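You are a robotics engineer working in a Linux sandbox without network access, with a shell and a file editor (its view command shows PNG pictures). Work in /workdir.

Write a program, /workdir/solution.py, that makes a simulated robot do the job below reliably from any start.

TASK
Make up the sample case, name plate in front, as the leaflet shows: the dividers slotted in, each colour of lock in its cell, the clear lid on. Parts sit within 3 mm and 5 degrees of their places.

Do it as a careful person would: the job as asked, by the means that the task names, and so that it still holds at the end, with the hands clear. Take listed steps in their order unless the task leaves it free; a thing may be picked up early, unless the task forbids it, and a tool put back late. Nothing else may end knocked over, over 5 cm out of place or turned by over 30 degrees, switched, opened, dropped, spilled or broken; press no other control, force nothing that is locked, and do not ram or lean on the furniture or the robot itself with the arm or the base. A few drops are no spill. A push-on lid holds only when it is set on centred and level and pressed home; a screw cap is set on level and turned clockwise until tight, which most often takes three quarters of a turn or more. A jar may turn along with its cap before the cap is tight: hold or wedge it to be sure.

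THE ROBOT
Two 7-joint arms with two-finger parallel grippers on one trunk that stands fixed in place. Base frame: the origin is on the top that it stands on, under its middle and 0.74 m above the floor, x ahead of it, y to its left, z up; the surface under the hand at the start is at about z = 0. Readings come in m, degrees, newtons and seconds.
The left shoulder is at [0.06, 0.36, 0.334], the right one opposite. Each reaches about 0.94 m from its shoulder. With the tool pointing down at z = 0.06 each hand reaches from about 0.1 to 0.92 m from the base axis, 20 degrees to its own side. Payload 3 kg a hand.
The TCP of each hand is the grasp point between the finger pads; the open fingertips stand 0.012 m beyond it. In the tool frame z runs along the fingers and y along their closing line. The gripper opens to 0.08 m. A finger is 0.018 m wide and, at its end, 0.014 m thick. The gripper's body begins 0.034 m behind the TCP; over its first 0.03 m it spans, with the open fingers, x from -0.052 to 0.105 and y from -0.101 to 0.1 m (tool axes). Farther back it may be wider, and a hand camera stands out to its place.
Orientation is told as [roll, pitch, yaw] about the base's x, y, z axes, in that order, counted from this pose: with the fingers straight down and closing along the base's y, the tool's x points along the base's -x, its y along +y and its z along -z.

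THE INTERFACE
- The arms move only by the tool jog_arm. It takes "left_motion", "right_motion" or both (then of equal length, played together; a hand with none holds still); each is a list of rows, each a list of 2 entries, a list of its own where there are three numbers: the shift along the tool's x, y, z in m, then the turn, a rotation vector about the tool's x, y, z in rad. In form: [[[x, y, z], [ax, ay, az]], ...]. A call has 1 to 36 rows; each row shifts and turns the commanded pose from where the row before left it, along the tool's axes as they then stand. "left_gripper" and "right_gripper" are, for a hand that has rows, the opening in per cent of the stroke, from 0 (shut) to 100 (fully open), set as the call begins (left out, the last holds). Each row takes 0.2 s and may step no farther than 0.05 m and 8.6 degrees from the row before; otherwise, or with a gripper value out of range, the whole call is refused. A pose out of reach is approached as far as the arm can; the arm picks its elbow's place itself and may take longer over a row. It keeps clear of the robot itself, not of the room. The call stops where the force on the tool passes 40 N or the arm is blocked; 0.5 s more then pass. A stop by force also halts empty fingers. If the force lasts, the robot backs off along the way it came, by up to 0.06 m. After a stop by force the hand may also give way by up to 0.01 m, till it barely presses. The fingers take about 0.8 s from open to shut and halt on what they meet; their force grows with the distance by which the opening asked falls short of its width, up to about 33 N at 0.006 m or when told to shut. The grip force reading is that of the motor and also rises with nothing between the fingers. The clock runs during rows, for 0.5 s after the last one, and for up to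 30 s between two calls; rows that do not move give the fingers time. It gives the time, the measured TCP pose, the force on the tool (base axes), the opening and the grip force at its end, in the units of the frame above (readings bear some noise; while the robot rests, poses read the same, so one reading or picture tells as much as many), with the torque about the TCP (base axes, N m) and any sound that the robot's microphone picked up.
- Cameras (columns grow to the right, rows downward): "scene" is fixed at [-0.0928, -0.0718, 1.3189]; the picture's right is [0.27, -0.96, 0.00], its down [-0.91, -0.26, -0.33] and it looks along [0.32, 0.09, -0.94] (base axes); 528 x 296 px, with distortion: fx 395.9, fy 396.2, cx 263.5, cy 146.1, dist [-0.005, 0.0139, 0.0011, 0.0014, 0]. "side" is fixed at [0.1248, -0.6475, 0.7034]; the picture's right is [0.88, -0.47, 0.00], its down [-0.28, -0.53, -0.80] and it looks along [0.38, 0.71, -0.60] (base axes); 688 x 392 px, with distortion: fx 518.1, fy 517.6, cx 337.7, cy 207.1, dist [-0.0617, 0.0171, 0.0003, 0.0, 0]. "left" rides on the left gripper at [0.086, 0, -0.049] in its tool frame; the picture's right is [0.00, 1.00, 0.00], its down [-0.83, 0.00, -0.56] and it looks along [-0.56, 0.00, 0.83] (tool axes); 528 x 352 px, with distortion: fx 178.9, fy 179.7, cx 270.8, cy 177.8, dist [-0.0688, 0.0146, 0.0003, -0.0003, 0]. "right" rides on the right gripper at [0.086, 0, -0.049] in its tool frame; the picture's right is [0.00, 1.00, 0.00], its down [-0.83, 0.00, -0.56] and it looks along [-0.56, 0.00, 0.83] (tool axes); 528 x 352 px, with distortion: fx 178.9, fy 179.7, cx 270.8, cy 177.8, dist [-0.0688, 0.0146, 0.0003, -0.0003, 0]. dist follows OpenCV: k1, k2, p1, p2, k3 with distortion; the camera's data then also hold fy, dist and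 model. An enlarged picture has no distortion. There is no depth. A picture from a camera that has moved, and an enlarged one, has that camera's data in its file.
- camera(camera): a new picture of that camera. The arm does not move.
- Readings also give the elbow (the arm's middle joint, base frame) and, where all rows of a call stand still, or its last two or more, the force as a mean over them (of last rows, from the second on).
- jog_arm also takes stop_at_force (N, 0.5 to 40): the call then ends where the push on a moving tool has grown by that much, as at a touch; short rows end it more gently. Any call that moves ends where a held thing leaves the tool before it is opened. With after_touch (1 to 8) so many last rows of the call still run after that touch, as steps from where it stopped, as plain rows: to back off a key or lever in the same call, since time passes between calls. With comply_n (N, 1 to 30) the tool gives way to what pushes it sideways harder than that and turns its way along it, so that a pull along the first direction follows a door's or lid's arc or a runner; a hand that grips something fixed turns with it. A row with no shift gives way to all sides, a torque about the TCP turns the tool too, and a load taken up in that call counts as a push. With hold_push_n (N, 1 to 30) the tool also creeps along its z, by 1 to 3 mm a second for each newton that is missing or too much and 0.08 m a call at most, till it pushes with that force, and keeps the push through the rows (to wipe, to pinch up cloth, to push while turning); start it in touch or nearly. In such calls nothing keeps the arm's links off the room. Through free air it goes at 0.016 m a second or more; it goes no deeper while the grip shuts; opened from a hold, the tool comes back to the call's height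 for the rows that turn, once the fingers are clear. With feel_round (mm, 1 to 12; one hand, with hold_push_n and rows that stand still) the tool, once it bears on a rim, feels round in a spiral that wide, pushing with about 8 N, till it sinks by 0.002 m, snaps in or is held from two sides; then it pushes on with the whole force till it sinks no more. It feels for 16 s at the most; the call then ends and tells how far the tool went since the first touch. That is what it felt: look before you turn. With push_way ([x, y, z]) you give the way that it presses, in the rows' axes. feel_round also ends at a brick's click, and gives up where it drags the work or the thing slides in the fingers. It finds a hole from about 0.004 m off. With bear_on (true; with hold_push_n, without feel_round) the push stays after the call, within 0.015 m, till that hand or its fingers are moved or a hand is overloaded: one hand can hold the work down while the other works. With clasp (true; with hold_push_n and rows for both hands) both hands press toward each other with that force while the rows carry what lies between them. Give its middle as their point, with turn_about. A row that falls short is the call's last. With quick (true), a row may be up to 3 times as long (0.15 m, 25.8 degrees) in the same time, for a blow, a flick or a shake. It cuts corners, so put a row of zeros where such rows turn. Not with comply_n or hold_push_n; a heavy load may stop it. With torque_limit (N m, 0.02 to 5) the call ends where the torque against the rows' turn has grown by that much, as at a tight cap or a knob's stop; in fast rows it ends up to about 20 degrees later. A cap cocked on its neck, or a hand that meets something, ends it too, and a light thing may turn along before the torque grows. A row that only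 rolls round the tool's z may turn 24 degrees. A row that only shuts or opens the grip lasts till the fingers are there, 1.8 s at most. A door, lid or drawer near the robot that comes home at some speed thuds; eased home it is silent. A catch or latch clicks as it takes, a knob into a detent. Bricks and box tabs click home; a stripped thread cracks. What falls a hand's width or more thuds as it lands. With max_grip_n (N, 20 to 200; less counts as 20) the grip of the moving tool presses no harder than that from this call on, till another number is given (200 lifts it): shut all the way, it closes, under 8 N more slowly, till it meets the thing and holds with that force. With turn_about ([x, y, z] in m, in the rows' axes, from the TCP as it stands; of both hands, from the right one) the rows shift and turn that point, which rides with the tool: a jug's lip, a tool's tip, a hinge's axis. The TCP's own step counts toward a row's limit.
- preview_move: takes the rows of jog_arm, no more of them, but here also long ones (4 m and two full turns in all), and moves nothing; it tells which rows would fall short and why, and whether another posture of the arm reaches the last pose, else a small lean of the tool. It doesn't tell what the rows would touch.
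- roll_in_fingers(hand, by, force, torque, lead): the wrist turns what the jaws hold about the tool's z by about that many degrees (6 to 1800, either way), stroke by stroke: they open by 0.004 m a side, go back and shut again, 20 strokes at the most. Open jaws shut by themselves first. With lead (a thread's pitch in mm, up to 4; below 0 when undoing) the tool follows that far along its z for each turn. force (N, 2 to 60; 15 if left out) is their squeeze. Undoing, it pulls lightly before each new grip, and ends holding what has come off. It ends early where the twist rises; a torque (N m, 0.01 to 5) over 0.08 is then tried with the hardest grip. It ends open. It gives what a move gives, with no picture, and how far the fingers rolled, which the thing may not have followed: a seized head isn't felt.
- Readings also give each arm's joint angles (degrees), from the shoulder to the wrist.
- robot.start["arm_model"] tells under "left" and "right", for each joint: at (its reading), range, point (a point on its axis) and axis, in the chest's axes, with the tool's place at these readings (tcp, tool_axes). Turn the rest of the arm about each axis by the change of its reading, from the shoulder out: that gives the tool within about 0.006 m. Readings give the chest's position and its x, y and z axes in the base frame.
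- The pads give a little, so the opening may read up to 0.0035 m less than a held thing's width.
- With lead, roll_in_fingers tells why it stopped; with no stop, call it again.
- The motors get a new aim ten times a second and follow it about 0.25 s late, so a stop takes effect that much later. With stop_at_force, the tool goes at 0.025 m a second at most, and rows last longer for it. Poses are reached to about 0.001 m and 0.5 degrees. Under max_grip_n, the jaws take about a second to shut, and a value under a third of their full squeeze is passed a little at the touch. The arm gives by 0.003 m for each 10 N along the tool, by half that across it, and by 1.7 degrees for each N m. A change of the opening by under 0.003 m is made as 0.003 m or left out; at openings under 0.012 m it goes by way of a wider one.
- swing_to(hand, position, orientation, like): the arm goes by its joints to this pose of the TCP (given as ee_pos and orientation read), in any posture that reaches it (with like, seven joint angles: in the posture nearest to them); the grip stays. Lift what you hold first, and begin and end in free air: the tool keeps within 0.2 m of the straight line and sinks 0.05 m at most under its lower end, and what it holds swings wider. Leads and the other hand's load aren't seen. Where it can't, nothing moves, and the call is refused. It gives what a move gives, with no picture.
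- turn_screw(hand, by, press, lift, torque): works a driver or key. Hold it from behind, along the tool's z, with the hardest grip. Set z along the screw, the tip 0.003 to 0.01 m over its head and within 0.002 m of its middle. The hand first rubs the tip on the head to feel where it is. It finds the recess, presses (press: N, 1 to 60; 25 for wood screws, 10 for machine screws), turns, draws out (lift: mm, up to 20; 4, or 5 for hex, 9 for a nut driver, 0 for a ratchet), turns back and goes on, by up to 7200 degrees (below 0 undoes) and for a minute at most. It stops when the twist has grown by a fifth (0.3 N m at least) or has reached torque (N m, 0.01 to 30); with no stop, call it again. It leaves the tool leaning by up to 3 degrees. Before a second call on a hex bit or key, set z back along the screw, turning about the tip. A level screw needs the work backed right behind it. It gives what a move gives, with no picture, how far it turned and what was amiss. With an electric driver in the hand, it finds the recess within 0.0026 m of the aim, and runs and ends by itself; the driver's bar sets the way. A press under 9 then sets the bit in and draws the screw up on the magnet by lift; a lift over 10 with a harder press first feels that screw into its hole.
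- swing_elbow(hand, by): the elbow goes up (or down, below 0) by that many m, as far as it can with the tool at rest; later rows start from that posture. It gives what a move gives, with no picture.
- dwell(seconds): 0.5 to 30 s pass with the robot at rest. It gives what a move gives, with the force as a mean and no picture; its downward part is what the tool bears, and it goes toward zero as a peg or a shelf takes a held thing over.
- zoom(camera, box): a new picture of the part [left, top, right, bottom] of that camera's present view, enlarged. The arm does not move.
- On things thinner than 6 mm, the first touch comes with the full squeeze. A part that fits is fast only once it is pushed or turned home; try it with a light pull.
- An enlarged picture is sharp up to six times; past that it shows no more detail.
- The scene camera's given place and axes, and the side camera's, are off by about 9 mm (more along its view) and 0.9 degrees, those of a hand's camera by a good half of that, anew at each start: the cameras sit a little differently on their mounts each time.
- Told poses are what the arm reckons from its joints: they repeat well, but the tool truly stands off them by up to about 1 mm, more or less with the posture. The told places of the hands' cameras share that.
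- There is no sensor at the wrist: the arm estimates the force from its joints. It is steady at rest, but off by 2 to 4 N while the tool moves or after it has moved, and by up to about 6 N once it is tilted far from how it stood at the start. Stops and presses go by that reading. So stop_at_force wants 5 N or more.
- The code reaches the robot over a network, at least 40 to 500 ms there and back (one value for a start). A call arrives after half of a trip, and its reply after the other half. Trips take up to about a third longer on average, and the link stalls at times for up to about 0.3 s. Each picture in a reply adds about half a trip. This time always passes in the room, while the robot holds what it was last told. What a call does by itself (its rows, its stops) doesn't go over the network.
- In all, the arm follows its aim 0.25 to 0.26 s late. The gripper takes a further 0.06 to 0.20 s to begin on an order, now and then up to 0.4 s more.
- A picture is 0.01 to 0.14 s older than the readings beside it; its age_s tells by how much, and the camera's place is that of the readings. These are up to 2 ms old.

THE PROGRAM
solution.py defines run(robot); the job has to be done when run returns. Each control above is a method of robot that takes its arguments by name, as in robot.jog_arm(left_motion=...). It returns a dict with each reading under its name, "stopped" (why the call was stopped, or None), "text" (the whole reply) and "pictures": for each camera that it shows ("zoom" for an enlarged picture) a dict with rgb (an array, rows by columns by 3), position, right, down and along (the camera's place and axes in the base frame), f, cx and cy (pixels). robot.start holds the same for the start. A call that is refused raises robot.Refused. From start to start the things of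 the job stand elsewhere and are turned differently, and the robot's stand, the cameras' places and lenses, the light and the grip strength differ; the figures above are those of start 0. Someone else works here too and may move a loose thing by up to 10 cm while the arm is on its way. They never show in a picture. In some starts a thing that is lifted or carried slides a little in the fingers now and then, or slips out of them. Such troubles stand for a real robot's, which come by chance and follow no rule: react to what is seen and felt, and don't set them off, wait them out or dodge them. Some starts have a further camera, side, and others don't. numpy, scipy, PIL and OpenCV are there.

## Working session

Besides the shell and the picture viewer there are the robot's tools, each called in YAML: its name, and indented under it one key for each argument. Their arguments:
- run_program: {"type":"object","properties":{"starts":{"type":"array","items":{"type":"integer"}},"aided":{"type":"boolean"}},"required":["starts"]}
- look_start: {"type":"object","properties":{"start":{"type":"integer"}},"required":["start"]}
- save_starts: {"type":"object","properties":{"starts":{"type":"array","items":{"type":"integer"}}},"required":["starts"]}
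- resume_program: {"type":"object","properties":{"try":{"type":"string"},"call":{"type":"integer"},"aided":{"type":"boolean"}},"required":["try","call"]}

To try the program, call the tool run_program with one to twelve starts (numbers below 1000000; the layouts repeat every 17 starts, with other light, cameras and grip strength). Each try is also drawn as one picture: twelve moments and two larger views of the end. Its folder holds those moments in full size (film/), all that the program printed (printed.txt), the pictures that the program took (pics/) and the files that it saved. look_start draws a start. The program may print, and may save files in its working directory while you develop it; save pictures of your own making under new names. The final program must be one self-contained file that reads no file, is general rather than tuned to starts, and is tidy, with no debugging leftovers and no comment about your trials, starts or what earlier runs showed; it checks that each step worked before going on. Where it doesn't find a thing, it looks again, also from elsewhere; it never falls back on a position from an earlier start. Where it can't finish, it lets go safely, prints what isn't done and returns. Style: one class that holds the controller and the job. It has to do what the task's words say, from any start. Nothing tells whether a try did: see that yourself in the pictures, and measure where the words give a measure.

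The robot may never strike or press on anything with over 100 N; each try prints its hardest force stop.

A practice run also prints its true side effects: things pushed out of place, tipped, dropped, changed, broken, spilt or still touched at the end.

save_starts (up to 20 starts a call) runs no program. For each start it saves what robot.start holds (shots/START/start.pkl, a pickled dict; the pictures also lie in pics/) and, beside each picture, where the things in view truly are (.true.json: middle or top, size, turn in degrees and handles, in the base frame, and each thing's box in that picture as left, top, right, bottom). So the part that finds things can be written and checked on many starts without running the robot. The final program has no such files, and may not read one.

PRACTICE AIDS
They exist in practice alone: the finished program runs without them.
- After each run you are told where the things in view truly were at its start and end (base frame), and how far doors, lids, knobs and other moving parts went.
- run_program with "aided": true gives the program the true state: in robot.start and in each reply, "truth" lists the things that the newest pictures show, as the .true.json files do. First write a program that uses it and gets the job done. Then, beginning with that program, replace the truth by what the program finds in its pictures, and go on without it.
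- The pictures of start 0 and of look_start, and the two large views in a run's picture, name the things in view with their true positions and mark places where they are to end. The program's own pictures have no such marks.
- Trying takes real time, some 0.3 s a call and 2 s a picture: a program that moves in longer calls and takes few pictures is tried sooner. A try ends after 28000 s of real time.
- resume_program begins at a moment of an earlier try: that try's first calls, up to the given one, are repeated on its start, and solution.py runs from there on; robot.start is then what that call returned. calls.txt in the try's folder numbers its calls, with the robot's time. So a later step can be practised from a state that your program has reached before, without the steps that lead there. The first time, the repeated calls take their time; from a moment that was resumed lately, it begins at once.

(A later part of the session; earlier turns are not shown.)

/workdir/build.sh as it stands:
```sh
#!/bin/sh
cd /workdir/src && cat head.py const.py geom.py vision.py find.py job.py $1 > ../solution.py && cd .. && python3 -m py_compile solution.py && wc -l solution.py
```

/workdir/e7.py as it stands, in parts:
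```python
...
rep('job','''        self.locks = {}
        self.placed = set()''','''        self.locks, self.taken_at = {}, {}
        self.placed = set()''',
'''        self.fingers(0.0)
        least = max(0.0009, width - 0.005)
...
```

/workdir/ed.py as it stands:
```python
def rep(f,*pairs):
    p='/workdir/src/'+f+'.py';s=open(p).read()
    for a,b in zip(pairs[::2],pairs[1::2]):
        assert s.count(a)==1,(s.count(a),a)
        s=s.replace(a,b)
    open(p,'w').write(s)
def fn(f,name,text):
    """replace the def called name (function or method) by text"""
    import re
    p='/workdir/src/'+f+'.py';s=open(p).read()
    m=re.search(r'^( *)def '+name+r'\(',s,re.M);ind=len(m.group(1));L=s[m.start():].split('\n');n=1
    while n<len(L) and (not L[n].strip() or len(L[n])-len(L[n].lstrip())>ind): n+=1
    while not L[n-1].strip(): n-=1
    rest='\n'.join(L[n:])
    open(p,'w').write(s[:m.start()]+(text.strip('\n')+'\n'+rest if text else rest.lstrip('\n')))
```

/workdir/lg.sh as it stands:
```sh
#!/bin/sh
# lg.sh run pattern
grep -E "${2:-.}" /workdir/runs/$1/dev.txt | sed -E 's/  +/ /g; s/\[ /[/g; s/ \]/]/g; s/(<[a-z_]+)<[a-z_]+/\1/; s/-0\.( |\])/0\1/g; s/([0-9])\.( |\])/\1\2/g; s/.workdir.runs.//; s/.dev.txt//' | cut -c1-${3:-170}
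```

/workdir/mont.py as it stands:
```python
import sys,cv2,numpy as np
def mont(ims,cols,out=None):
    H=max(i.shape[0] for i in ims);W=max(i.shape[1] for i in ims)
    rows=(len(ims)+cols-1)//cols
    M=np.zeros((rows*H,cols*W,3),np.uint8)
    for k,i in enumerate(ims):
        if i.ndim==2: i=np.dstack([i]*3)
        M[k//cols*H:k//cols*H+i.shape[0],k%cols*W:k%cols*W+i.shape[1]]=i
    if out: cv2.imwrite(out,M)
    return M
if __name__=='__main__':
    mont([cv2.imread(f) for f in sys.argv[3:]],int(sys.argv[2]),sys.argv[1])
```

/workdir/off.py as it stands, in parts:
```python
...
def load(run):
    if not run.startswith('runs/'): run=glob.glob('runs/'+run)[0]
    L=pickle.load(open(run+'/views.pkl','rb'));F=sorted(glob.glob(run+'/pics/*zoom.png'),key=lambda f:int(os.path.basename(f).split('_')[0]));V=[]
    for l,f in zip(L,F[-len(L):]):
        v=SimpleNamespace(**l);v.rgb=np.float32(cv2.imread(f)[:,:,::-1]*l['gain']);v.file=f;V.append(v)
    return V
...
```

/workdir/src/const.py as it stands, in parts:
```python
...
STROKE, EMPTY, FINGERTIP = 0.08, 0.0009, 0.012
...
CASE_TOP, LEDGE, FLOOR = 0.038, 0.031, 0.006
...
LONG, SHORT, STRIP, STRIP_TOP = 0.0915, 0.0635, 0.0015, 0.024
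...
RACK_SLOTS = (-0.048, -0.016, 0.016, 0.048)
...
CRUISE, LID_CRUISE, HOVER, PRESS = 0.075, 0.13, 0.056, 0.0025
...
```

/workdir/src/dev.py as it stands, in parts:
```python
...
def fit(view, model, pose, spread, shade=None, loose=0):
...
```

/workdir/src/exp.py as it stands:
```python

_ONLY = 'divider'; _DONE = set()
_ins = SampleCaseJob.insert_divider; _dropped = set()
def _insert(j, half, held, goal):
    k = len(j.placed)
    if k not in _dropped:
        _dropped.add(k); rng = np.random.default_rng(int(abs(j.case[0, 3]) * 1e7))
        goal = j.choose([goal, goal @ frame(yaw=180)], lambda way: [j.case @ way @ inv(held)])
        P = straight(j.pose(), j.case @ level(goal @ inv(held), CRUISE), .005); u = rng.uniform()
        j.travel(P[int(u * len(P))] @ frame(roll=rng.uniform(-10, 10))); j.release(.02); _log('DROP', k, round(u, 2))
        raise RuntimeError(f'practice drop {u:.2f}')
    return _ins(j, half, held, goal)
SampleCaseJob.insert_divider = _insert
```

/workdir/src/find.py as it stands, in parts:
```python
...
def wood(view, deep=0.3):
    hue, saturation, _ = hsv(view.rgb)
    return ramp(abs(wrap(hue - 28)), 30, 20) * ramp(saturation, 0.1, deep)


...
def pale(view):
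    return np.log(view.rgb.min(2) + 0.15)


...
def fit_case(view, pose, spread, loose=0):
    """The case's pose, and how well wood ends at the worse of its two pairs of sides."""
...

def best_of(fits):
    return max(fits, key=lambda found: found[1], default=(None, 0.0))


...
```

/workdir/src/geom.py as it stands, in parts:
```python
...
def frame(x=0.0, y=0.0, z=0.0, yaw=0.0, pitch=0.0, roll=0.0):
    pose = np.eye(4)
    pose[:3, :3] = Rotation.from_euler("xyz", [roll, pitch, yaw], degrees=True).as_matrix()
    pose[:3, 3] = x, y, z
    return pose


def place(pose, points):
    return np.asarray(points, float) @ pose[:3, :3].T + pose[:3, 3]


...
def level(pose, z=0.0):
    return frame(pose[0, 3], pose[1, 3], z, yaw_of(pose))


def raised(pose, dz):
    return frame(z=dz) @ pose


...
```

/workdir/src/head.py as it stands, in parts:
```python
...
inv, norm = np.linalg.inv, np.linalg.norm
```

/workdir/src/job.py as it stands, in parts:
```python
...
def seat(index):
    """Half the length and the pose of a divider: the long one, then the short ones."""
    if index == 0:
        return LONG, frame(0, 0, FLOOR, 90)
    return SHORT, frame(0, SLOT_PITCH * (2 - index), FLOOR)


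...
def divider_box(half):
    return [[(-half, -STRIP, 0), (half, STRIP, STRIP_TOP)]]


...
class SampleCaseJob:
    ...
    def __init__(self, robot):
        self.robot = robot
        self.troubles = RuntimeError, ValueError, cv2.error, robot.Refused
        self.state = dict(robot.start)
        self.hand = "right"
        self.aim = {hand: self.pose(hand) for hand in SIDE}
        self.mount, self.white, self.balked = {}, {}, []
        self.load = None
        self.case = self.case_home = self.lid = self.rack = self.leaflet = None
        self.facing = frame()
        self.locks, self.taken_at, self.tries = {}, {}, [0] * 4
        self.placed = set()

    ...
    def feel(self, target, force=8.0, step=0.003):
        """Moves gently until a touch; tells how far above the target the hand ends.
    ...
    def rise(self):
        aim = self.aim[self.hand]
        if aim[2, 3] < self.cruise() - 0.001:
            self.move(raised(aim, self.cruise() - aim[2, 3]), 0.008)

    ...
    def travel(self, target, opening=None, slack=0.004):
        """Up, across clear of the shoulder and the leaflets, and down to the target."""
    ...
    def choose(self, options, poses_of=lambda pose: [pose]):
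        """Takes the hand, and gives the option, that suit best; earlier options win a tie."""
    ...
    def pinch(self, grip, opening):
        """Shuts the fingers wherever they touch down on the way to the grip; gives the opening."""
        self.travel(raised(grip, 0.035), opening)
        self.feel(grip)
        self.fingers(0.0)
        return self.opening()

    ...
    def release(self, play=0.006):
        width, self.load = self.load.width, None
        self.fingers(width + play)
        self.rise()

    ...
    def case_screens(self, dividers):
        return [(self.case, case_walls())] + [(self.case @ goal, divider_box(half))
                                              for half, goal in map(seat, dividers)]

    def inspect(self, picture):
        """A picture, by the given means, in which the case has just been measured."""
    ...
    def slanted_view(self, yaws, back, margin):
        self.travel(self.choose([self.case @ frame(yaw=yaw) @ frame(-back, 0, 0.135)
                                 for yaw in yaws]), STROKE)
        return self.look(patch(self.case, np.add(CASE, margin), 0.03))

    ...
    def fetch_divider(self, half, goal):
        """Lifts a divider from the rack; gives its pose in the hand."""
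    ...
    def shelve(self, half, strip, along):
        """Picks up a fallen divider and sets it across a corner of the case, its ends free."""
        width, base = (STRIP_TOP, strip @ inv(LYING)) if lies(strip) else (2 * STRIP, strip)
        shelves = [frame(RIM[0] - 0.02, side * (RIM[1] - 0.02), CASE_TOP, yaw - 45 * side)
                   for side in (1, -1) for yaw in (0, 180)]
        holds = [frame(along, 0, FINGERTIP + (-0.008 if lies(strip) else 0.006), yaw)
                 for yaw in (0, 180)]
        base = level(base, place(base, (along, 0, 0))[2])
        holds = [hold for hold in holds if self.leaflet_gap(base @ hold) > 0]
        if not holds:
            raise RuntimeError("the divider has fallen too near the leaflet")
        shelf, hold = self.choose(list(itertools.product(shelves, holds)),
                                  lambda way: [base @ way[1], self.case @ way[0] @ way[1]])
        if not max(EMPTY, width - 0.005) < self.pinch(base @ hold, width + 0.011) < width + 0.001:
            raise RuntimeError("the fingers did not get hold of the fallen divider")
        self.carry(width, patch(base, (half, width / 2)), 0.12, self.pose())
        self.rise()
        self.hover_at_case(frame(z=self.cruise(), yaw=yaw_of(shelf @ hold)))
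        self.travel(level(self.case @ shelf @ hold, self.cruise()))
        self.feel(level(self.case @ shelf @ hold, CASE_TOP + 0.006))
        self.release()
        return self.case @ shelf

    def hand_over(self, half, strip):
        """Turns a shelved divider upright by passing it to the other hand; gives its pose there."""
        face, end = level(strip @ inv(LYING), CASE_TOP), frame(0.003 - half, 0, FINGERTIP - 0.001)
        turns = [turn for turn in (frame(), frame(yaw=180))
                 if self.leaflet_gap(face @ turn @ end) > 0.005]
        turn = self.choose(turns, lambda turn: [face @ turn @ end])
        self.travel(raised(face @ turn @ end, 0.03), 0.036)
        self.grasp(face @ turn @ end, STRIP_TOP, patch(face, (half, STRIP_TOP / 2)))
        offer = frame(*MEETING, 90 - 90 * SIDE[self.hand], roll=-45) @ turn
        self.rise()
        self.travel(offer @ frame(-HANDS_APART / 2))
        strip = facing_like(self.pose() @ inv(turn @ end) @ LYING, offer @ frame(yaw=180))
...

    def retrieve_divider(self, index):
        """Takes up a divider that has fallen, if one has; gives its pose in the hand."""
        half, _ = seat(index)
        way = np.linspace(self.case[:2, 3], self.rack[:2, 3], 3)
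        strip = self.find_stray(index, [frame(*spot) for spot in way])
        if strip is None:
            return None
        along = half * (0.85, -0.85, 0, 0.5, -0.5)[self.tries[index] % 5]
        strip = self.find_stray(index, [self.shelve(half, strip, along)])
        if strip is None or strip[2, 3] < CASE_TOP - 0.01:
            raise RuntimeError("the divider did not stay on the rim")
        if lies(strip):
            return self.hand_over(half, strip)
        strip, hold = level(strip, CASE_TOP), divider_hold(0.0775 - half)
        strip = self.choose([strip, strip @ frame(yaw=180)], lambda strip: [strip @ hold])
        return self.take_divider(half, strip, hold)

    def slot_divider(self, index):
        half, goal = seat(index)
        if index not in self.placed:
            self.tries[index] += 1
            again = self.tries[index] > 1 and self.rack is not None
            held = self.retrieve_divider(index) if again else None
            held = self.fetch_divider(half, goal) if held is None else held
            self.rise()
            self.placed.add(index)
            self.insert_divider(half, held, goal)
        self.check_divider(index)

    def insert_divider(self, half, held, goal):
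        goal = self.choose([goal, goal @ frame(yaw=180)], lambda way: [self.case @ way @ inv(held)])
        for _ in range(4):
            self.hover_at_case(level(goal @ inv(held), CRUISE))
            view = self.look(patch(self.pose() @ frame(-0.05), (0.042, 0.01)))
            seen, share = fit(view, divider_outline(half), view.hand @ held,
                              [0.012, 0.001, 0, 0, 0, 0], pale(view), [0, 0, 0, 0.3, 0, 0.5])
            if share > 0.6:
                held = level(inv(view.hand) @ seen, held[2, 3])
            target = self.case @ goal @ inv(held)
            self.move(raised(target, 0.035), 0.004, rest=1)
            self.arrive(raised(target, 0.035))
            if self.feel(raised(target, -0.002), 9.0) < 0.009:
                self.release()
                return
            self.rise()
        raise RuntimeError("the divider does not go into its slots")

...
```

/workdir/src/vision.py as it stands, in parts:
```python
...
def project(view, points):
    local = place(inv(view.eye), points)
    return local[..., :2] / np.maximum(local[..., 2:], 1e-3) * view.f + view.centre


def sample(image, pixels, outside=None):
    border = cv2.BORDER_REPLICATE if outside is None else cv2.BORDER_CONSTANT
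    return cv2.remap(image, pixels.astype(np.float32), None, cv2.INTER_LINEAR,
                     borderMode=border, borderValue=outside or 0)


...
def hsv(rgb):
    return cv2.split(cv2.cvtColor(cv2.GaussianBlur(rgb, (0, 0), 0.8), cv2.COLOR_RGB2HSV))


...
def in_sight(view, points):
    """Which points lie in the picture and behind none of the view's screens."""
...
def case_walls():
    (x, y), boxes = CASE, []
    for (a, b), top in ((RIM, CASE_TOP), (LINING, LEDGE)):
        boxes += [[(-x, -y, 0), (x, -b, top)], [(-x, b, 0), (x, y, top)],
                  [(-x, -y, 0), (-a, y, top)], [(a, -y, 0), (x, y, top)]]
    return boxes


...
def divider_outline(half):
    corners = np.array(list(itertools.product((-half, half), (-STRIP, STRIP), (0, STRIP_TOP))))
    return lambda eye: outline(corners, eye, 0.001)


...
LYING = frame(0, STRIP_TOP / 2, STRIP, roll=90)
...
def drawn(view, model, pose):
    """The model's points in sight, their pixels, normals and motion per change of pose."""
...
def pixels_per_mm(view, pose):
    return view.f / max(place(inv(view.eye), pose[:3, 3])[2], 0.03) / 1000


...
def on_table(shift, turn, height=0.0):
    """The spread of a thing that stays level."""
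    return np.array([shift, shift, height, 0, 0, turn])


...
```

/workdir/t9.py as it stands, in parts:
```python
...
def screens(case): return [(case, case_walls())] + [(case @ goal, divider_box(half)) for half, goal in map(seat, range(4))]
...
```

run_program:
  starts: [17,19,21,26]
  aided: true

```text
start 17: the program ran to its end; ended at 1003 s after 316 calls; force stops 3, the hardest at 40 N; side effects: none; picture: runs/043_start17/film.png
truly, at the start (base frame, m): sample case middle [0.29, -0.077, 0.019], turned -104.0 degrees; long divider middle [0.488, 0.178, 0.017], turned -76.0 degrees; short divider middle [0.395, 0.155, 0.017], turned -76.0 degrees; short divider middle [0.426, 0.163, 0.017], turned -76.0 degrees; short divider middle [0.457, 0.17, 0.017], turned -76.0 degrees; red sample lock middle [0.5, -0.02, 0.009], turned -81.0 degrees; orange sample lock middle [0.426, -0.084, 0.009], turned -99.0 degrees; yellow sample lock middle [0.495, -0.176, 0.009], turned 24.0 degrees; green sample lock middle [0.427, 0.046, 0.009], turned 40.0 degrees; blue sample lock middle [0.426, -0.189, 0.009], turned -102.0 degrees; purple sample lock middle [0.5, -0.105, 0.009], turned -86.0 degrees; white sample lock middle [0.425, -0.017, 0.009], turned -81.0 degrees; black sample lock middle [0.495, 0.055, 0.009], turned -94.0 degrees; clear case lid middle [0.274, 0.222, 0.012], turned -75.0 degrees; large spring middle [0.43, -0.283, 0.021], turned -90.0 degrees; large spring middle [0.43, -0.329, 0.021], turned -90.0 degrees
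truly, at the end (base frame, m): sample case middle [0.292, -0.077, 0.019], turned -104.0 degrees; long divider middle [0.401, 0.051, 0.009], turned -87.0 degrees; short divider middle [0.312, 0.045, 0.002], turned 154.0 degrees; short divider middle [0.292, -0.077, 0.018], turned -14.0 degrees; short divider middle [0.386, -0.013, 0.017], turned -106.0 degrees; red sample lock middle [0.5, -0.02, 0.009], turned -81.0 degrees; orange sample lock middle [0.426, -0.084, 0.009], turned -99.0 degrees; yellow sample lock middle [0.495, -0.176, 0.009], turned 24.0 degrees; green sample lock middle [0.432, 0.043, 0.009], turned 33.0 degrees; blue sample lock middle [0.426, -0.189, 0.009], turned -102.0 degrees; purple sample lock middle [0.5, -0.105, 0.009], turned -86.0 degrees; white sample lock middle [0.443, -0.016, 0.009], turned -85.0 degrees; black sample lock middle [0.495, 0.055, 0.009], turned -94.0 degrees; clear case lid middle [0.274, 0.222, 0.012], turned -74.0 degrees; large spring middle [0.43, -0.467, 0.021], turned -90.0 degrees; large plunger middle [0.49, -0.511, 0.023], turned -90.0 degrees
slot in divider 1: practice drop 0.49
slot in divider 2: practice drop 0.66
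slot in divider 3: practice drop 0.20
slot in divider 3: the divider is not down in its slots
slot in divider 3: the fingers did not get hold of the fallen divider
slot in divider 3: it slipped out of the fingers
slot in divider 4: practice drop 0.21
slot in divider 4: the divider is not down in its slots
slot in divider 4: the fingers did not get hold of the fallen divider
slot in divider 4: the fingers did not get hold of the fallen divider
slot in divider 4: the fingers did not get hold of the fallen divider
slot in divider 4: the fingers did not get hold of the fallen divider
slot in divider 4: it slipped out of the fingers
slot in divider 4: the left hand was stopped: stopped in row 26 (left hand): the force on the tool passed its limit at 40 N (the readings are from after the stop); the commanded pose is now the measured one
slot in divider 4: the left hand was stopped: stopped in row 24 (left hand): the force on the tool passed its limit at 40 N (the readings are from after the stop); the commanded pose is now the measured one
slot in divider 4: the left hand was stopped: stopped in row 24 (left hand): the force on the tool passed its limit at 40 N (the readings are from after the stop); the commanded pose is now the measured one
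Not done: slot in divider 4, lay in the red lock, lay in the orange lock, lay in the yellow lock, lay in the green lock, lay in the blue lock, lay in the purple lock, lay in the white lock, lay in the black lock, put the lid on.
13 worst mm 312.8 deg 137 tilt 92

start 19: the program ran to its end; ended at 778 s after 283 calls; force stops 0; side effects: none; picture: runs/043_start19/film.png
truly, at the start (base frame, m): sample case middle [0.273, -0.037, 0.019], turned -85.0 degrees; long divider middle [0.474, 0.185, 0.017], turned -107.0 degrees; short divider middle [0.382, 0.213, 0.017], turned -107.0 degrees; short divider middle [0.413, 0.204, 0.017], turned -107.0 degrees; short divider middle [0.444, 0.194, 0.017], turned -107.0 degrees; red sample lock middle [0.496, -0.006, 0.009], turned 97.0 degrees; orange sample lock middle [0.344, -0.192, 0.009], turned -128.0 degrees; yellow sample lock middle [0.494, -0.136, 0.009], turned -95.0 degrees; green sample lock middle [0.402, 0.042, 0.009], turned -84.0 degrees; blue sample lock middle [0.43, -0.079, 0.009], turned -61.0 degrees; purple sample lock middle [0.418, -0.17, 0.009], turned -58.0 degrees; white sample lock middle [0.409, -0.017, 0.009], turned -92.0 degrees; black sample lock middle [0.489, 0.064, 0.009], turned -93.0 degrees; clear case lid middle [0.223, 0.205, 0.012], turned -94.0 degrees; sample leaflet middle [0.648, 0.112, 0.133], turned -90.0 degrees; divider holder middle [0.428, 0.199, 0.007], turned -107.0 degrees
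truly, at the end (base frame, m): sample case middle [0.276, -0.04, 0.019], turned -84.0 degrees; long divider middle [0.418, 0.013, 0.016], turned -39.0 degrees; short divider middle [0.273, 0.027, 0.023], turned -162.0 degrees; short divider middle [0.413, 0.204, 0.017], turned -107.0 degrees; short divider middle [0.444, 0.194, 0.017], turned -107.0 degrees; red sample lock middle [0.496, -0.006, 0.009], turned 96.0 degrees; orange sample lock middle [0.344, -0.192, 0.009], turned -128.0 degrees; yellow sample lock middle [0.494, -0.136, 0.009], turned -95.0 degrees; green sample lock middle [0.402, 0.042, 0.009], turned -84.0 degrees; blue sample lock middle [0.434, -0.088, 0.009], turned -60.0 degrees; purple sample lock middle [0.418, -0.17, 0.009], turned -58.0 degrees; white sample lock middle [0.41, -0.017, 0.01], turned -93.0 degrees; black sample lock middle [0.489, 0.064, 0.009], turned -93.0 degrees; clear case lid middle [0.223, 0.205, 0.012], turned -94.0 degrees; large spring middle [0.43, -0.467, 0.021], turned -90.0 degrees; large plunger middle [0.49, -0.511, 0.023], turned -90.0 degrees
slot in divider 1: practice drop 0.71
slot in divider 2: practice drop 0.42
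slot in divider 2: the divider is not down in its slots
slot in divider 2: the divider is not down in its slots
slot in divider 2: the fingers did not get hold of the fallen divider
slot in divider 2: the divider did not stay on the rim
slot in divider 2: the fingers did not get hold of the fallen divider
slot in divider 2: the fingers did not get hold of the fallen divider
slot in divider 2: the fingers did not get hold of the fallen divider
slot in divider 2: the fingers did not get hold of the fallen divider
slot in divider 2: the fingers did not get hold of the fallen divider
Not done: slot in divider 2, slot in divider 3, slot in divider 4, lay in the red lock, lay in the orange lock, lay in the yellow lock, lay in the green lock, lay in the blue lock, lay in the purple lock, lay in the white lock, lay in the black lock, put the lid on.
13 worst mm 293.3 deg 180 tilt 92

start 21: the program ran to its end; ended at 1254 s after 453 calls; force stops 0; side effects: none; picture: runs/043_start21/film.png
truly, at the start (base frame, m): sample case middle [0.222, -0.012, 0.019], turned 103.0 degrees; long divider middle [0.446, 0.246, 0.017], turned -96.0 degrees; short divider middle [0.35, 0.256, 0.017], turned -96.0 degrees; short divider middle [0.382, 0.253, 0.017], turned -96.0 degrees; short divider middle [0.414, 0.249, 0.017], turned -96.0 degrees; red sample lock middle [0.445, 0.024, 0.009], turned -99.0 degrees; orange sample lock middle [0.379, -0.025, 0.009], turned -92.0 degrees; yellow sample lock middle [0.374, -0.163, 0.009], turned -88.0 degrees; green sample lock middle [0.383, 0.138, 0.009], turned -110.0 degrees; blue sample lock middle [0.274, -0.162, 0.009], turned -64.0 degrees; purple sample lock middle [0.384, -0.074, 0.009], turned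 -97.0 degrees; white sample lock middle [0.355, 0.065, 0.009], turned -104.0 degrees; black sample lock middle [0.45, 0.107, 0.009], turned -84.0 degrees; clear case lid middle [0.24, 0.259, 0.012], turned -93.0 degrees; lock leaflet middle [0.589, -0.37, 0.133], turned -90.0 degrees; sample leaflet middle [0.598, 0.095, 0.133], turned -89.0 degrees
truly, at the end (base frame, m): sample case middle [0.223, -0.009, 0.019], turned -90.0 degrees; long divider middle [0.299, 0.006, 0.038], turned -21.0 degrees; short divider middle [0.315, 0.252, 0.002], turned -93.0 degrees; short divider middle [0.224, 0.036, 0.018], turned 180.0 degrees; short divider middle [0.224, -0.009, 0.018], turned 0.0 degrees; red sample lock middle [0.445, 0.024, 0.009], turned -99.0 degrees; orange sample lock middle [0.379, -0.025, 0.009], turned -92.0 degrees; yellow sample lock middle [0.374, -0.163, 0.009], turned -88.0 degrees; green sample lock middle [0.373, 0.14, 0.009], turned -108.0 degrees; blue sample lock middle [0.274, -0.162, 0.009], turned -64.0 degrees; purple sample lock middle [0.384, -0.074, 0.009], turned -97.0 degrees; white sample lock middle [0.355, 0.065, 0.009], turned -104.0 degrees; black sample lock middle [0.45, 0.107, 0.009], turned -84.0 degrees; clear case lid middle [0.24, 0.261, 0.012], turned -93.0 degrees; large plunger middle [0.44, -0.461, 0.023], turned -90.0 degrees; return spring middle [0.41, -0.675, 0.023], turned -90.0 degrees
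slot in divider 1: practice drop 0.18
slot in divider 2: practice drop 0.00
slot in divider 2: the divider is not down in its slots
slot in divider 3: practice drop 0.31
slot in divider 3: the divider is not down in its slots
slot in divider 3: the fingers did not get hold of the fallen divider
slot in divider 3: the fingers did not get hold of the fallen divider
slot in divider 3: the fingers did not get hold of the fallen divider
slot in divider 3: the fingers did not get hold of the fallen divider
slot in divider 3: the fingers did not get hold of the fallen divider
slot in divider 4: practice drop 0.77
slot in divider 4: the divider is not down in its slots
slot in divider 4: the fingers did not get hold of the fallen divider
slot in divider 4: the fingers did not get hold of the fallen divider
slot in divider 4: the fingers did not get hold of the fallen divider
slot in divider 4: the fingers did not get hold of the fallen divider
slot in divider 4: the fingers did not get hold of the fallen divider
slot in divider 4: the fingers did not get hold of the fallen divider
slot in divider 4: the fingers did not get hold of the fallen divider
slot in divider 4: the fingers did not get hold of the fallen divider
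Not done: slot in divider 4, lay in the red lock, lay in the orange lock, lay in the yellow lock, lay in the green lock, lay in the blue lock, lay in the purple lock, lay in the white lock, lay in the black lock, put the lid on.
13 worst mm 315.8 deg 87 tilt 94

start 26: the program ran to its end; ended at 1024 s after 347 calls; force stops 0; side effects: none; picture: runs/043_start26/film.png
truly, at the start (base frame, m): sample case middle [0.226, 0.009, 0.019], turned -85.0 degrees; long divider middle [0.459, 0.283, 0.017], turned -95.0 degrees; short divider middle [0.364, 0.292, 0.017], turned -95.0 degrees; short divider middle [0.396, 0.289, 0.017], turned -95.0 degrees; short divider middle [0.428, 0.286, 0.017], turned -95.0 degrees; red sample lock middle [0.444, 0.038, 0.009], turned -82.0 degrees; orange sample lock middle [0.308, -0.132, 0.009], turned -77.0 degrees; yellow sample lock middle [0.385, -0.032, 0.009], turned -74.0 degrees; green sample lock middle [0.38, 0.116, 0.009], turned -82.0 degrees; blue sample lock middle [0.418, -0.111, 0.009], turned -71.0 degrees; purple sample lock middle [0.453, -0.029, 0.009], turned -93.0 degrees; white sample lock middle [0.352, 0.046, 0.009], turned -97.0 degrees; black sample lock middle [0.39, 0.188, 0.009], turned -99.0 degrees; clear case lid middle [0.22, 0.251, 0.012], turned -108.0 degrees; lock leaflet middle [0.589, -0.37, 0.133], turned -90.0 degrees; large spring middle [0.38, -0.233, 0.021], turned -90.0 degrees
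truly, at the end (base frame, m): sample case middle [0.23, 0.012, 0.019], turned -85.0 degrees; long divider middle [0.36, 0.193, 0.011], turned -101.0 degrees; short divider middle [0.227, 0.056, 0.018], turned -175.0 degrees; short divider middle [0.23, 0.012, 0.018], turned 5.0 degrees; short divider middle [0.233, -0.033, 0.018], turned 5.0 degrees; red sample lock middle [0.444, 0.038, 0.009], turned -82.0 degrees; orange sample lock middle [0.308, -0.132, 0.009], turned -77.0 degrees; yellow sample lock middle [0.385, -0.032, 0.009], turned -74.0 degrees; green sample lock middle [0.455, 0.119, 0.009], turned -88.0 degrees; blue sample lock middle [0.418, -0.111, 0.009], turned -71.0 degrees; purple sample lock middle [0.453, -0.029, 0.009], turned -93.0 degrees; white sample lock middle [0.352, 0.046, 0.009], turned -97.0 degrees; black sample lock middle [0.392, 0.188, 0.009], turned -99.0 degrees; clear case lid middle [0.221, 0.252, 0.012], turned -108.0 degrees; large plunger middle [0.44, -0.461, 0.023], turned -90.0 degrees; return spring middle [0.41, -0.675, 0.023], turned -90.0 degrees
slot in divider 1: practice drop 0.32
slot in divider 2: practice drop 0.96
slot in divider 2: the divider is not down in its slots
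slot in divider 3: practice drop 0.35
slot in divider 3: the divider is not down in its slots
slot in divider 3: it slipped out of the fingers
slot in divider 4: practice drop 0.37
slot in divider 4: the divider is not down in its slots
The case is made up.
13 worst mm 308.2 deg 74 tilt 58
```

```bash
cd /workdir; cat > t46.py <<'E'
from off import *
for run in sorted(glob.glob('runs/043_*'))+sorted(glob.glob('runs/031_*')):
    V=load(run);o=[]
    steps={}
    import re
    ends=[int(re.match(r'\[(-?\d+)',l).group(1)) for l in open(run+'/dev.txt') if 'STEP slot' in l]
    for i,v in enumerate(V):
        if 'check_divider' not in v.tag or 'slanted' not in v.tag: continue
        idx=sum(e<i for e in ends);half,goal=seat(idx)
        case=level(fit_case(v,v.case,on_table(.008,3),on_table(0,0,.002))[0])
        v.screens=v.screens[:1]+[(case,case_walls())]+[(case@g,divider_box(h)) for h,g in map(seat,range(idx))]
        seen,q=fit(v,divider_outline(half),case@goal,[.002,0,.014,0,5,0],pale(v))
        P=place(seen,np.linspace((-half*.9,0,.018),(half*.9,0,.018),25));P=P[in_sight(v,P)]
        w=sample(wood(v,.7),project(v,P)[None])[0];s=sample(hsv(v.rgb)[1],project(v,P)[None])[0]
        o.append(f'{idx}:{q:.2f}/{np.quantile(s,.8):.2f}')
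    print(run[5:],' '.join(o))
E
python3 t46.py
```

```text
043_start17 0:0.52/0.54 1:0.41/0.56 1:0.44/0.56 1:0.45/0.55 2:0.17/0.56 2:1.00/0.23 3:0.34/0.56
043_start19 0:0.59/0.54 1:0.34/0.52 1:0.65/0.11 1:0.68/0.12 1:0.60/0.13 1:0.32/0.17
043_start21 0:0.60/0.56 1:0.28/0.58 1:0.86/0.43 2:0.13/0.55 2:1.00/0.20 3:0.33/0.52
043_start26 0:0.50/0.55 1:0.73/0.36 1:0.55/0.07 1:0.56/0.07 1:0.54/0.07 1:1.00/0.11 2:0.16/0.55 2:1.00/0.11 3:0.28/0.56 3:0.98/0.10
031_start78 0:0.55/0.34 1:0.89/0.07 2:0.91/0.13 3:0.99/0.21
031_start79 0:0.95/0.21 1:0.83/0.41 2:0.99/0.26 3:1.00/0.13
031_start80 0:0.95/0.17 1:1.00/0.08 2:0.99/0.16 3:0.99/0.18
031_start81 0:1.00/0.16 1:0.85/0.30 2:1.00/0.25 3:1.00/0.11
031_start82 0:0.99/0.24 1:0.74/0.43 2:0.99/0.28 3:1.00/0.11
031_start83 0:0.99/0.10 1:0.90/0.30 2:0.98/0.22 3:1.00/0.08
031_start84 0:0.97/0.13 1:0.99/0.08 2:0.99/0.13 3:0.99/0.17
031_start85 0:0.99/0.12 1:0.94/0.26 2:0.99/0.21 3:1.00/0.11
031_start86 0:0.99/0.13 1:1.00/0.09 2:1.00/0.14 3:0.99/0.15
031_start87 0:0.98/0.22 1:0.78/0.48 2:1.00/0.41 3:1.00/0.12
031_start88 0:0.99/0.15 1:0.82/0.36 2:1.00/0.22 3:1.00/0.08
031_start89 0:0.98/0.22 1:0.84/0.41 2:0.99/0.24 3:1.00/0.10
```

```bash
cd /workdir; sed -i 's/\.018),(half\*.9,0,.018)/.0235),(half*.9,0,.0235)/; s/s=sample(hsv(v.rgb)\[1\]/s=sample(v.rgb.min(2)/; s/np.quantile(s,.8)/np.quantile(s,.25)/' t46.py; sed -i 's/^        o.append(\(.*\))$/        o.append(\1)\n        if .5<q<.76: I.append(show(v,(divider_outline(half),seen)))/; s/^for run in/I=[]\nfor run in/' t46.py; echo "print(len(I));mont([I[k] for k in (0,2,7,8,-2,-1)],3,'v/a.png')" >> t46.py; python3 t46.py
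```

```text
043_start17 0:0.52/0.40 1:0.41/0.25 1:0.44/0.26 1:0.45/0.27 2:0.17/0.29 2:1.00/1.05 3:0.34/0.22
043_start19 0:0.59/0.41 1:0.34/0.30 1:0.65/1.10 1:0.68/1.08 1:0.60/1.11 1:0.32/0.75
043_start21 0:0.60/0.37 1:0.28/0.23 1:0.86/1.12 2:0.13/0.30 2:1.00/1.26 3:0.33/0.24
043_start26 0:0.50/0.39 1:0.73/1.01 1:0.55/1.21 1:0.56/1.21 1:0.54/1.20 1:1.00/1.19 2:0.16/0.31 2:1.00/1.19 3:0.28/0.20 3:0.98/1.15
031_start78 0:0.55/1.19 1:0.89/1.20 2:0.91/1.17 3:0.99/1.19
031_start79 0:0.95/1.09 1:0.83/1.11 2:0.99/1.04 3:1.00/1.12
031_start80 0:0.95/1.06 1:1.00/1.13 2:0.99/1.12 3:0.99/1.15
031_start81 0:1.00/1.13 1:0.85/1.16 2:1.00/1.10 3:1.00/1.07
031_start82 0:0.99/1.10 1:0.74/1.13 2:0.99/1.04 3:1.00/1.04
031_start83 0:0.99/1.18 1:0.90/1.14 2:0.98/1.11 3:1.00/1.17
031_start84 0:0.97/1.05 1:0.99/1.08 2:0.99/1.05 3:0.99/1.00
031_start85 0:0.99/1.14 1:0.94/1.19 2:0.99/1.06 3:1.00/1.06
031_start86 0:0.99/1.13 1:1.00/1.13 2:1.00/1.18 3:0.99/1.18
031_start87 0:0.98/1.18 1:0.78/1.38 2:1.00/1.30 3:1.00/1.21
031_start88 0:0.99/1.15 1:0.82/1.24 2:1.00/1.14 3:1.00/1.12
031_start89 0:0.98/1.17 1:0.84/1.19 2:0.99/1.10 3:1.00/1.14
12
```

View /workdir/v/a.png

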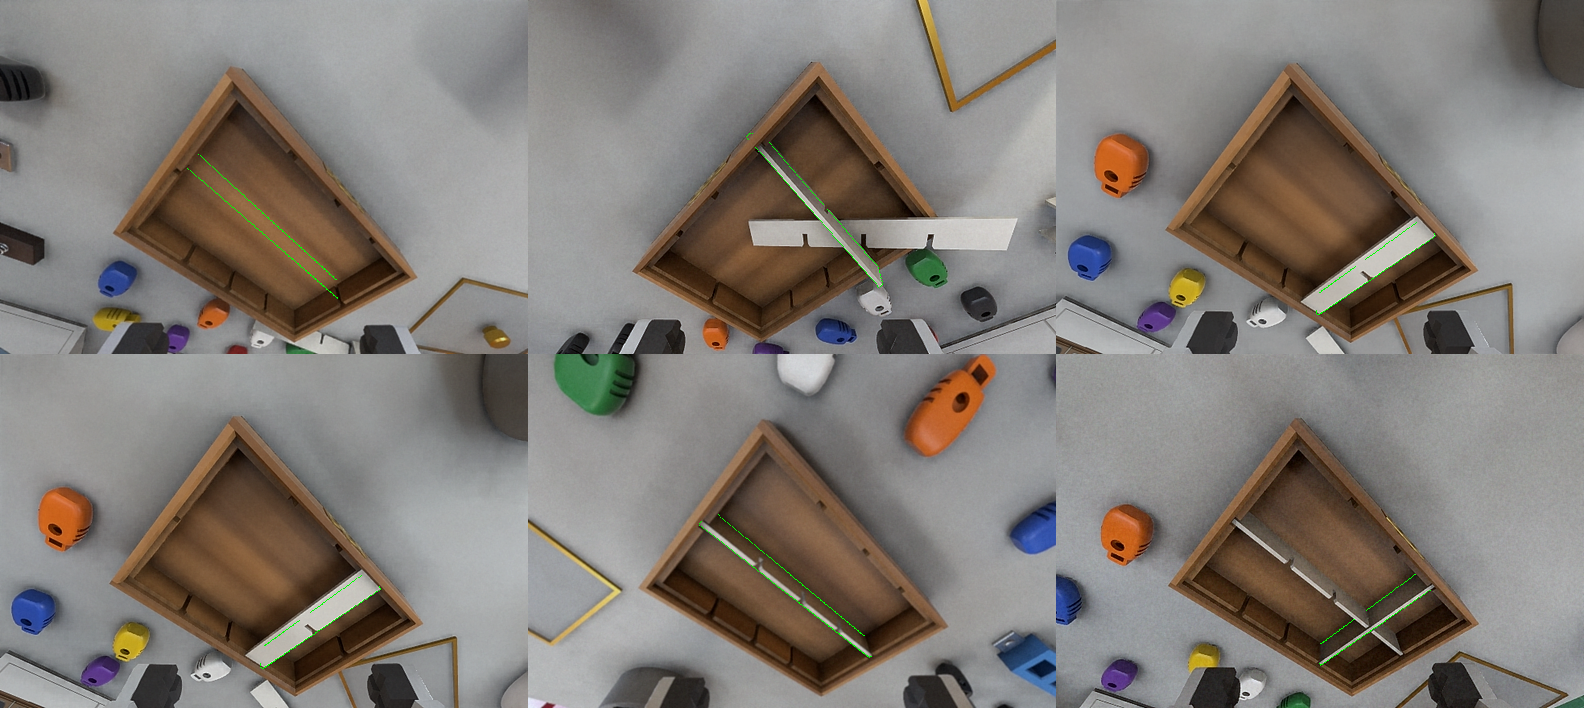

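```bash
cd /workdir; python3 - <<'E'
from ed import *
rep('find','''def best_of(fits):''','''def divider_contrast(view, half, pose):
    """How many times paler the top of a divider at that pose is than what lies round it."""
    _, pixels, normals, _ = drawn(view, divider_outline(half), pose)
    around = pixels - normals * 3 * pixels_per_mm(view, pose)
    top = project(view, place(pose, np.linspace((-half, 0, STRIP_TOP), (half, 0, STRIP_TOP))))
    grey = view.rgb.min(2)
    return np.median(sample(grey, top[None])) / np.quantile(sample(grey, around[None]), 0.7)


def best_of(fits):''')
E
sed -i 's/{np.quantile(s,.25):.2f}/{divider_contrast(v,half,seen):.1f}/' t46.py; python3 t46.py; ./lg.sh 043_start17 'stray|pinch|handed|STOP|STEP|TROUBLE|hand_over|shelve|DROP' 170 | grep -v "as much as" | tail -n +8 | cut -c1-175
```

```text
043_start17 0:0.52/1.1 1:0.41/0.8 1:0.44/0.8 1:0.45/0.8 2:0.17/0.9 2:1.00/3.7 3:0.34/0.8
043_start19 0:0.59/1.0 1:0.34/0.8 1:0.65/2.9 1:0.68/2.9 1:0.60/2.8 1:0.32/1.1
043_start21 0:0.60/1.0 1:0.28/0.8 1:0.86/4.3 2:0.13/0.8 2:1.00/3.2 3:0.33/0.7
043_start26 0:0.50/1.0 1:0.73/3.5 1:0.55/1.1 1:0.56/1.1 1:0.54/1.1 1:1.00/3.9 2:0.16/0.9 2:1.00/3.7 3:0.28/0.7 3:0.98/4.1
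031_start78 0:0.55/3.2 1:0.89/3.4 2:0.91/3.5 3:0.99/3.9
031_start79 0:0.95/3.3 1:0.83/4.4 2:0.99/4.1 3:1.00/4.1
031_start80 0:0.95/3.3 1:1.00/3.8 2:0.99/3.7 3:0.99/4.3
031_start81 0:1.00/3.8 1:0.85/4.4 2:1.00/4.1 3:1.00/4.6
031_start82 0:0.99/3.2 1:0.74/4.3 2:0.99/3.5 3:1.00/3.8
031_start83 0:0.99/3.7 1:0.90/4.8 2:0.98/4.5 3:1.00/4.9
031_start84 0:0.97/2.9 1:0.99/3.5 2:0.99/3.3 3:0.99/3.6
031_start85 0:0.99/3.5 1:0.94/4.9 2:0.99/4.7 3:1.00/4.5
031_start86 0:0.99/3.5 1:1.00/4.0 2:1.00/3.8 3:0.99/4.3
031_start87 0:0.98/3.3 1:0.78/4.6 2:1.00/3.8 3:1.00/4.2
031_start88 0:0.99/3.3 1:0.82/3.9 2:1.00/3.3 3:1.00/4.1
031_start89 0:0.98/3.4 1:0.84/4.2 2:0.99/3.9 3:1.00/4.4
12
[20 t225] TROUBLE practice drop 0.66 right 
[23 t273] STEP slot in divider 2 True
[25 t305] DROP 3 0.2
[25 t305] TROUBLE practice drop 0.20 right 
[26 t312] TROUBLE the divider is not down in its slots right 
[27 t321] stray (array([371.3, 107.2, 15.7, 71]), np.True_, 8) [([0.383, 0.103, 0.013], -109.0, 87)]
[28 t328] stray (array([372.1, 106.9, 13.9, 71.3]), np.True_, 12) [([0.383, 0.103, 0.013], -109.0, 87)]
[28 t353] feel pinch<shelve 9.8 [0 0 9.8 -0.2 -0.2 -0.1] [-0.2, -0.7, 0.5]
[28 t356] pinch right 0.0105
[28 t360] TROUBLE the fingers did not get hold of the fallen divider right 
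[29 t368] stray (array([367.4, 108.3, 15.9, 70]), np.True_, 7) [([0.379, 0.105, 0.012], -110.0, 86)]
[30 t375] stray (array([368.3, 109 , 13.5, 70.3]), np.True_, 11) [([0.379, 0.105, 0.012], -110.0, 86)]
[30 t400] feel pinch<shelve 4.8 [0.4 -0.3 4.8 -0.2 0 0] [1.1, -1.3, 0.9]
[30 t402] pinch right 0.0223
[30 t402] STOP follow<move stopped in row 12 (right hand): the held thing left the tool; the commanded pose is now the measured one [0.3905, 0.1349, 0.1191] [0.4, -1.0, -
[30 t409] TROUBLE it slipped out of the fingers right 
[31 t417] stray (array([400.2, 102.4, 17.4, -85]), np.True_, -2) [([0.389, 0.101, 0.014], -85.0, 97)]
[32 t423] stray (array([400.7, 101.9, 14.5, -84.7]), np.True_, -4) [([0.389, 0.101, 0.014], -85.0, 97)]
[32 t444] feel pinch<shelve 9.3 [0.2 -0.5 9.3 -0.1 0 0] [0.4, -1.0, 0.2]
[32 t446] pinch right 0.023
[33 t453] fit refit_case<hover_at_case le case [-0.4 0.1 -0.1 0 0 0] 0.74 err [1.3 -0.4 -0.3] 0.2 tilt 0
[33 t467] feel shelve<retrieve_divider 6.7 [0.1 0.3 6.7 -0.1 -0.2 -0.2] [0.7, -0.7, -0.6]
[34 t474] stray (array([363.4, -9.9, 40.9, -59.1]), np.True_, 4) [([0.354, -0.017, 0.039], -59.0, 90)]
[35 t483] stray (array([364.6, -10.8, 40.5, -59]), np.True_, -1) [([0.354, -0.017, 0.039], -59.0, 90)]
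[35 t503] feel grasp<hand_over 0.9 [-0.5 0.1 0.9 0 -0.2 -0.1] [-0.8, -0.4, 0.5]
[35 t538] handed to left 0.0024 [118.8, -29.6, -82.9, 140.9, 26.3, 19.5, -173.0]
[38 t570] STEP slot in divider 3 True
[40 t604] DROP 4 0.21
[40 t604] TROUBLE practice drop 0.21 left 
[41 t612] TROUBLE the divider is not down in its slots left 
[42 t621] stray (array([392.7, 108.1, 16.8, -73]), np.True_, -1) [([0.381, 0.104, 0.014], -73.0, 96)]
[43 t628] stray (array([393 , 107.7, 14.6, -72.7]), np.True_, -3) [([0.381, 0.104, 0.014], -73.0, 96)]
[43 t652] feel pinch<shelve 10.7 [0.3 -0.3 10.7 0.1 0.1 0] [0.4, 0.3, -0.1]
[43 t654] pinch left 0.0
[43 t656] TROUBLE the fingers did not get hold of the fallen divider left 
[44 t665] stray (array([382.9, 104.1, 14.8, -81.1]), np.True_, -3) [([0.371, 0.101, 0.013], -81.0, 95)]
[45 t671] stray (array([383.1, 103.2, 14 , -81]), np.True_, -4) [([0.371, 0.101, 0.013], -81.0, 95)]
[45 t694] feel pinch<shelve 10.8 [0.3 -0.3 10.8 -0.1 0.2 0.1] [0.9, -0.3, -0.4]
[45 t696] pinch left 0.0048
[45 t701] TROUBLE the fingers did not get hold of the fallen divider left 
[46 t710] stray (array([377.7, 104.4, 7.8, -80.5]), np.True_, -6) [([0.365, 0.1, 0.01], -82.0, 125)]
[47 t716] stray (array([402.5, 77.4, 9.2, 91.8]), np.False_, 0) []
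[47 t735] feel pinch<shelve 2.8 [0.6 -0.3 2.8 0.3 0.1 0] [0.1, 1.4, 5.8]
[47 t737] pinch left 0.0
[47 t739] TROUBLE the fingers did not get hold of the fallen divider left 
[48 t748] stray (array([377.3, 105 , 8.2, -79.6]), np.True_, -8) [([0.365, 0.1, 0.01], -82.0, 125)]
[49 t754] stray (array([405 , 80.9, -15.9, 91.8]), np.False_, 0) []
[49 t777] feel pinch<shelve 25.6 [0 0.2 25.6 0 -0.1 0] [-0.4, 0.2, 2.8]
[49 t779] pinch left 0.0
[49 t781] TROUBLE the fingers did not get hold of the fallen divider left 
[50 t791] stray (array([375.5, 100.9, 10.2, -80.7]), np.True_, 0) [([0.364, 0.1, 0.005], -80.0, 98)]
[51 t797] stray (array([376.1, 102.4, 5.7, -80.1]), np.True_, -1) [([0.364, 0.1, 0.005], -80.0, 98)]
[51 t822] feel pinch<shelve 8.6 [-0.2 0.2 8.6 0.1 -0.1 0.1] [0.1, -1.0, -1.1]
[51 t824] pinch left 0.0228
[52 t832] fit refit_case<hover_at_case le case [0.2 -0.2 -0.5 0 0 0] 0.80 err [0.3 -0.2 -0.2] 0.1 tilt 0
[52 t835] STOP follow<move stopped in row 14 (left hand): the held thing left the tool; the commanded pose is now the measured one [0.3256, 0.0302, 0.0792] [0.7, 0.0, 1.0
[52 t842] TROUBLE it slipped out of the fingers left 
[53 t850] stray (array([388.4, 95.2, 8.6, 87.2]), np.True_, -12) []
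[54 t857] stray False []
[55 t870] stray (array([307.1, 34.2, 2.4, 154]), np.True_, -1) [([0.312, 0.045, 0.002], 154.0, 90)]
[56 t881] stray (array([306.4, 33.5, 2.1, 153.9]), np.True_, 0) [([0.312, 0.045, 0.002], 154.0, 90)]
[56 t881] STOP follow<travel stopped in row 26 (left hand): the force on the tool passed its limit at 40 N (the readings are from after the [0.3114, 0.0445, 0.0498] [1.8,
[56 t901] TROUBLE the left hand was stopped: stopped in row 26 (left hand): th left (array([311.6, 44.2, 39.3, 0 , 0 , 153.9]), array([0.5, -0.1, 35.1, -0.2, 0.2, 0]), [1
[57 t914] stray False []
[58 t922] stray (array([307 , 34 , 2.2, 154]), np.True_, -1) [([0.312, 0.045, 0.002], 154.0, 90)]
[59 t932] stray (array([306.3, 33.8, 2.1, 153.9]), np.True_, -1) [([0.312, 0.045, 0.002], 154.0, 90)]
[59 t932] STOP follow<travel stopped in row 24 (left hand): the force on the tool passed its limit at 40 N (the readings are from after the [0.283, 0.0585, 0.0497] [-0.3,
[59 t950] TROUBLE the left hand was stopped: stopped in row 24 (left hand): th left (array([283.1, 58.5, 39 , 0 , 0 , -26.1]), array([-0.6, 0.2, 35.1, -0.2, -0.2, 0]), [2
[60 t958] stray False []
[61 t966] stray (array([307.4, 34 , 1.4, 153.9]), np.True_, 1) [([0.312, 0.045, 0.002], 154.0, 90)]
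[62 t976] stray (array([306.5, 33.5, 2.1, 154]), np.True_, 0) [([0.312, 0.045, 0.002], 154.0, 90)]
[62 t976] STOP follow<travel stopped in row 24 (left hand): the force on the tool passed its limit at 40 N (the readings are from after the [0.3401, 0.0297, 0.0497] [-0.3
[62 t996] TROUBLE the left hand was stopped: stopped in row 24 (left hand): th left (array([340.2, 30.4, 39.1, 0 , 0 , -26]), array([0 , -0.4, 35.5, 0 , -0.2, -0.2]), [29
[62 t996] STEP slot in divider 4 False
```

```bash
cd /workdir; python3 - <<'E'
from ed import *
fn('job','slot_divider','''
    def slot_divider(self, index):
        half, goal = seat(index)
        tries, held = next(self.tries[index]), None
        if tries and self.rack is not None:
            if self.divider_seated(index):
                return
            held = self.retrieve_divider(index, (0, 0.4, -0.4, 0.8, -0.8)[(tries - 1) % 5] * half)
        self.insert_divider(half, self.fetch_divider(half, goal) if held is None else held, goal)
        if not self.divider_seated(index):
            raise RuntimeError("the divider is not down in its slots")
''')
fn('job','check_divider','''
    def divider_seated(self, index):
        """Tells whether the divider sits on the floor; presses down an end that does not."""
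        half, goal = seat(index)
        for _ in range(4):
            view = self.inspect(lambda: self.slanted_view((-45, 45, -135, 135), 0.03, 0.012))
            view.screens += self.case_screens(range(index))
            seen, share = fit(view, divider_outline(half), self.case @ goal,
                              [0.002, 0, 0.014, 0, 5, 0], pale(view))
            if share < 0.35 or divider_contrast(view, half, seen) < 1.8:
                return False
            heights = place(inv(self.case @ goal) @ seen, [(-half, 0, 0), (half, 0, 0)])[:, 2]
            if heights.max() < 0.003:
                return True
            top = frame((half - 0.025) * (2 * heights.argmax() - 1), 0, STRIP_TOP + FINGERTIP)
            press = self.choose([self.case @ goal @ top @ frame(yaw=yaw) for yaw in (0, 180)])
            self.travel(raised(press, 0.03), 0.0)
            height = self.feel(raised(press, -0.003), 14.0, 0.002) - 0.003
            self.rise()
            if abs(height) < 0.0015:
                return True
        return False
''')
rep('job','''        self.locks, self.taken_at, self.tries = {}, {}, [0] * 4
''','''        self.locks, self.taken_at = {}, {}
        self.tries = [itertools.count() for _ in RACK_SLOTS]
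''','''    def retrieve_divider(self, index):''','''    def retrieve_divider(self, index, along):''',
'''        along = half * (0.85, -0.85, 0, 0.5, -0.5)[self.tries[index] % 5]
''','',
'''lambda way: [self.case @ way @ inv(held)])
        for _ in range(4):
''','''lambda way: [self.case @ way @ inv(held)])
        for _ in range(4):
            self.rise()
''','''                self.release()
                return
            self.rise()
''','''                self.release()
                return
''',
'''        self.travel(raised(grip, 0.035), opening)
        self.feel(grip)''','''        self.travel(level(grip, max(HOVER, grip[2, 3] + 0.03)), opening)
        self.feel(grip)''',
'''        face, end = level(strip @ inv(LYING), CASE_TOP), frame(0.003 - half, 0, FINGERTIP - 0.001)
''','''        face = level(strip @ inv(LYING), CASE_TOP)
        end = frame(0.003 - half, 0, FINGERTIP - (0.005 if half == LONG else 0.001))
''')
rep('exp','k = len(j.placed)','k = half, round(goal[1, 3], 3)')
E
./build.sh "dev.py exp.py"
```

```text
1775 solution.py
```

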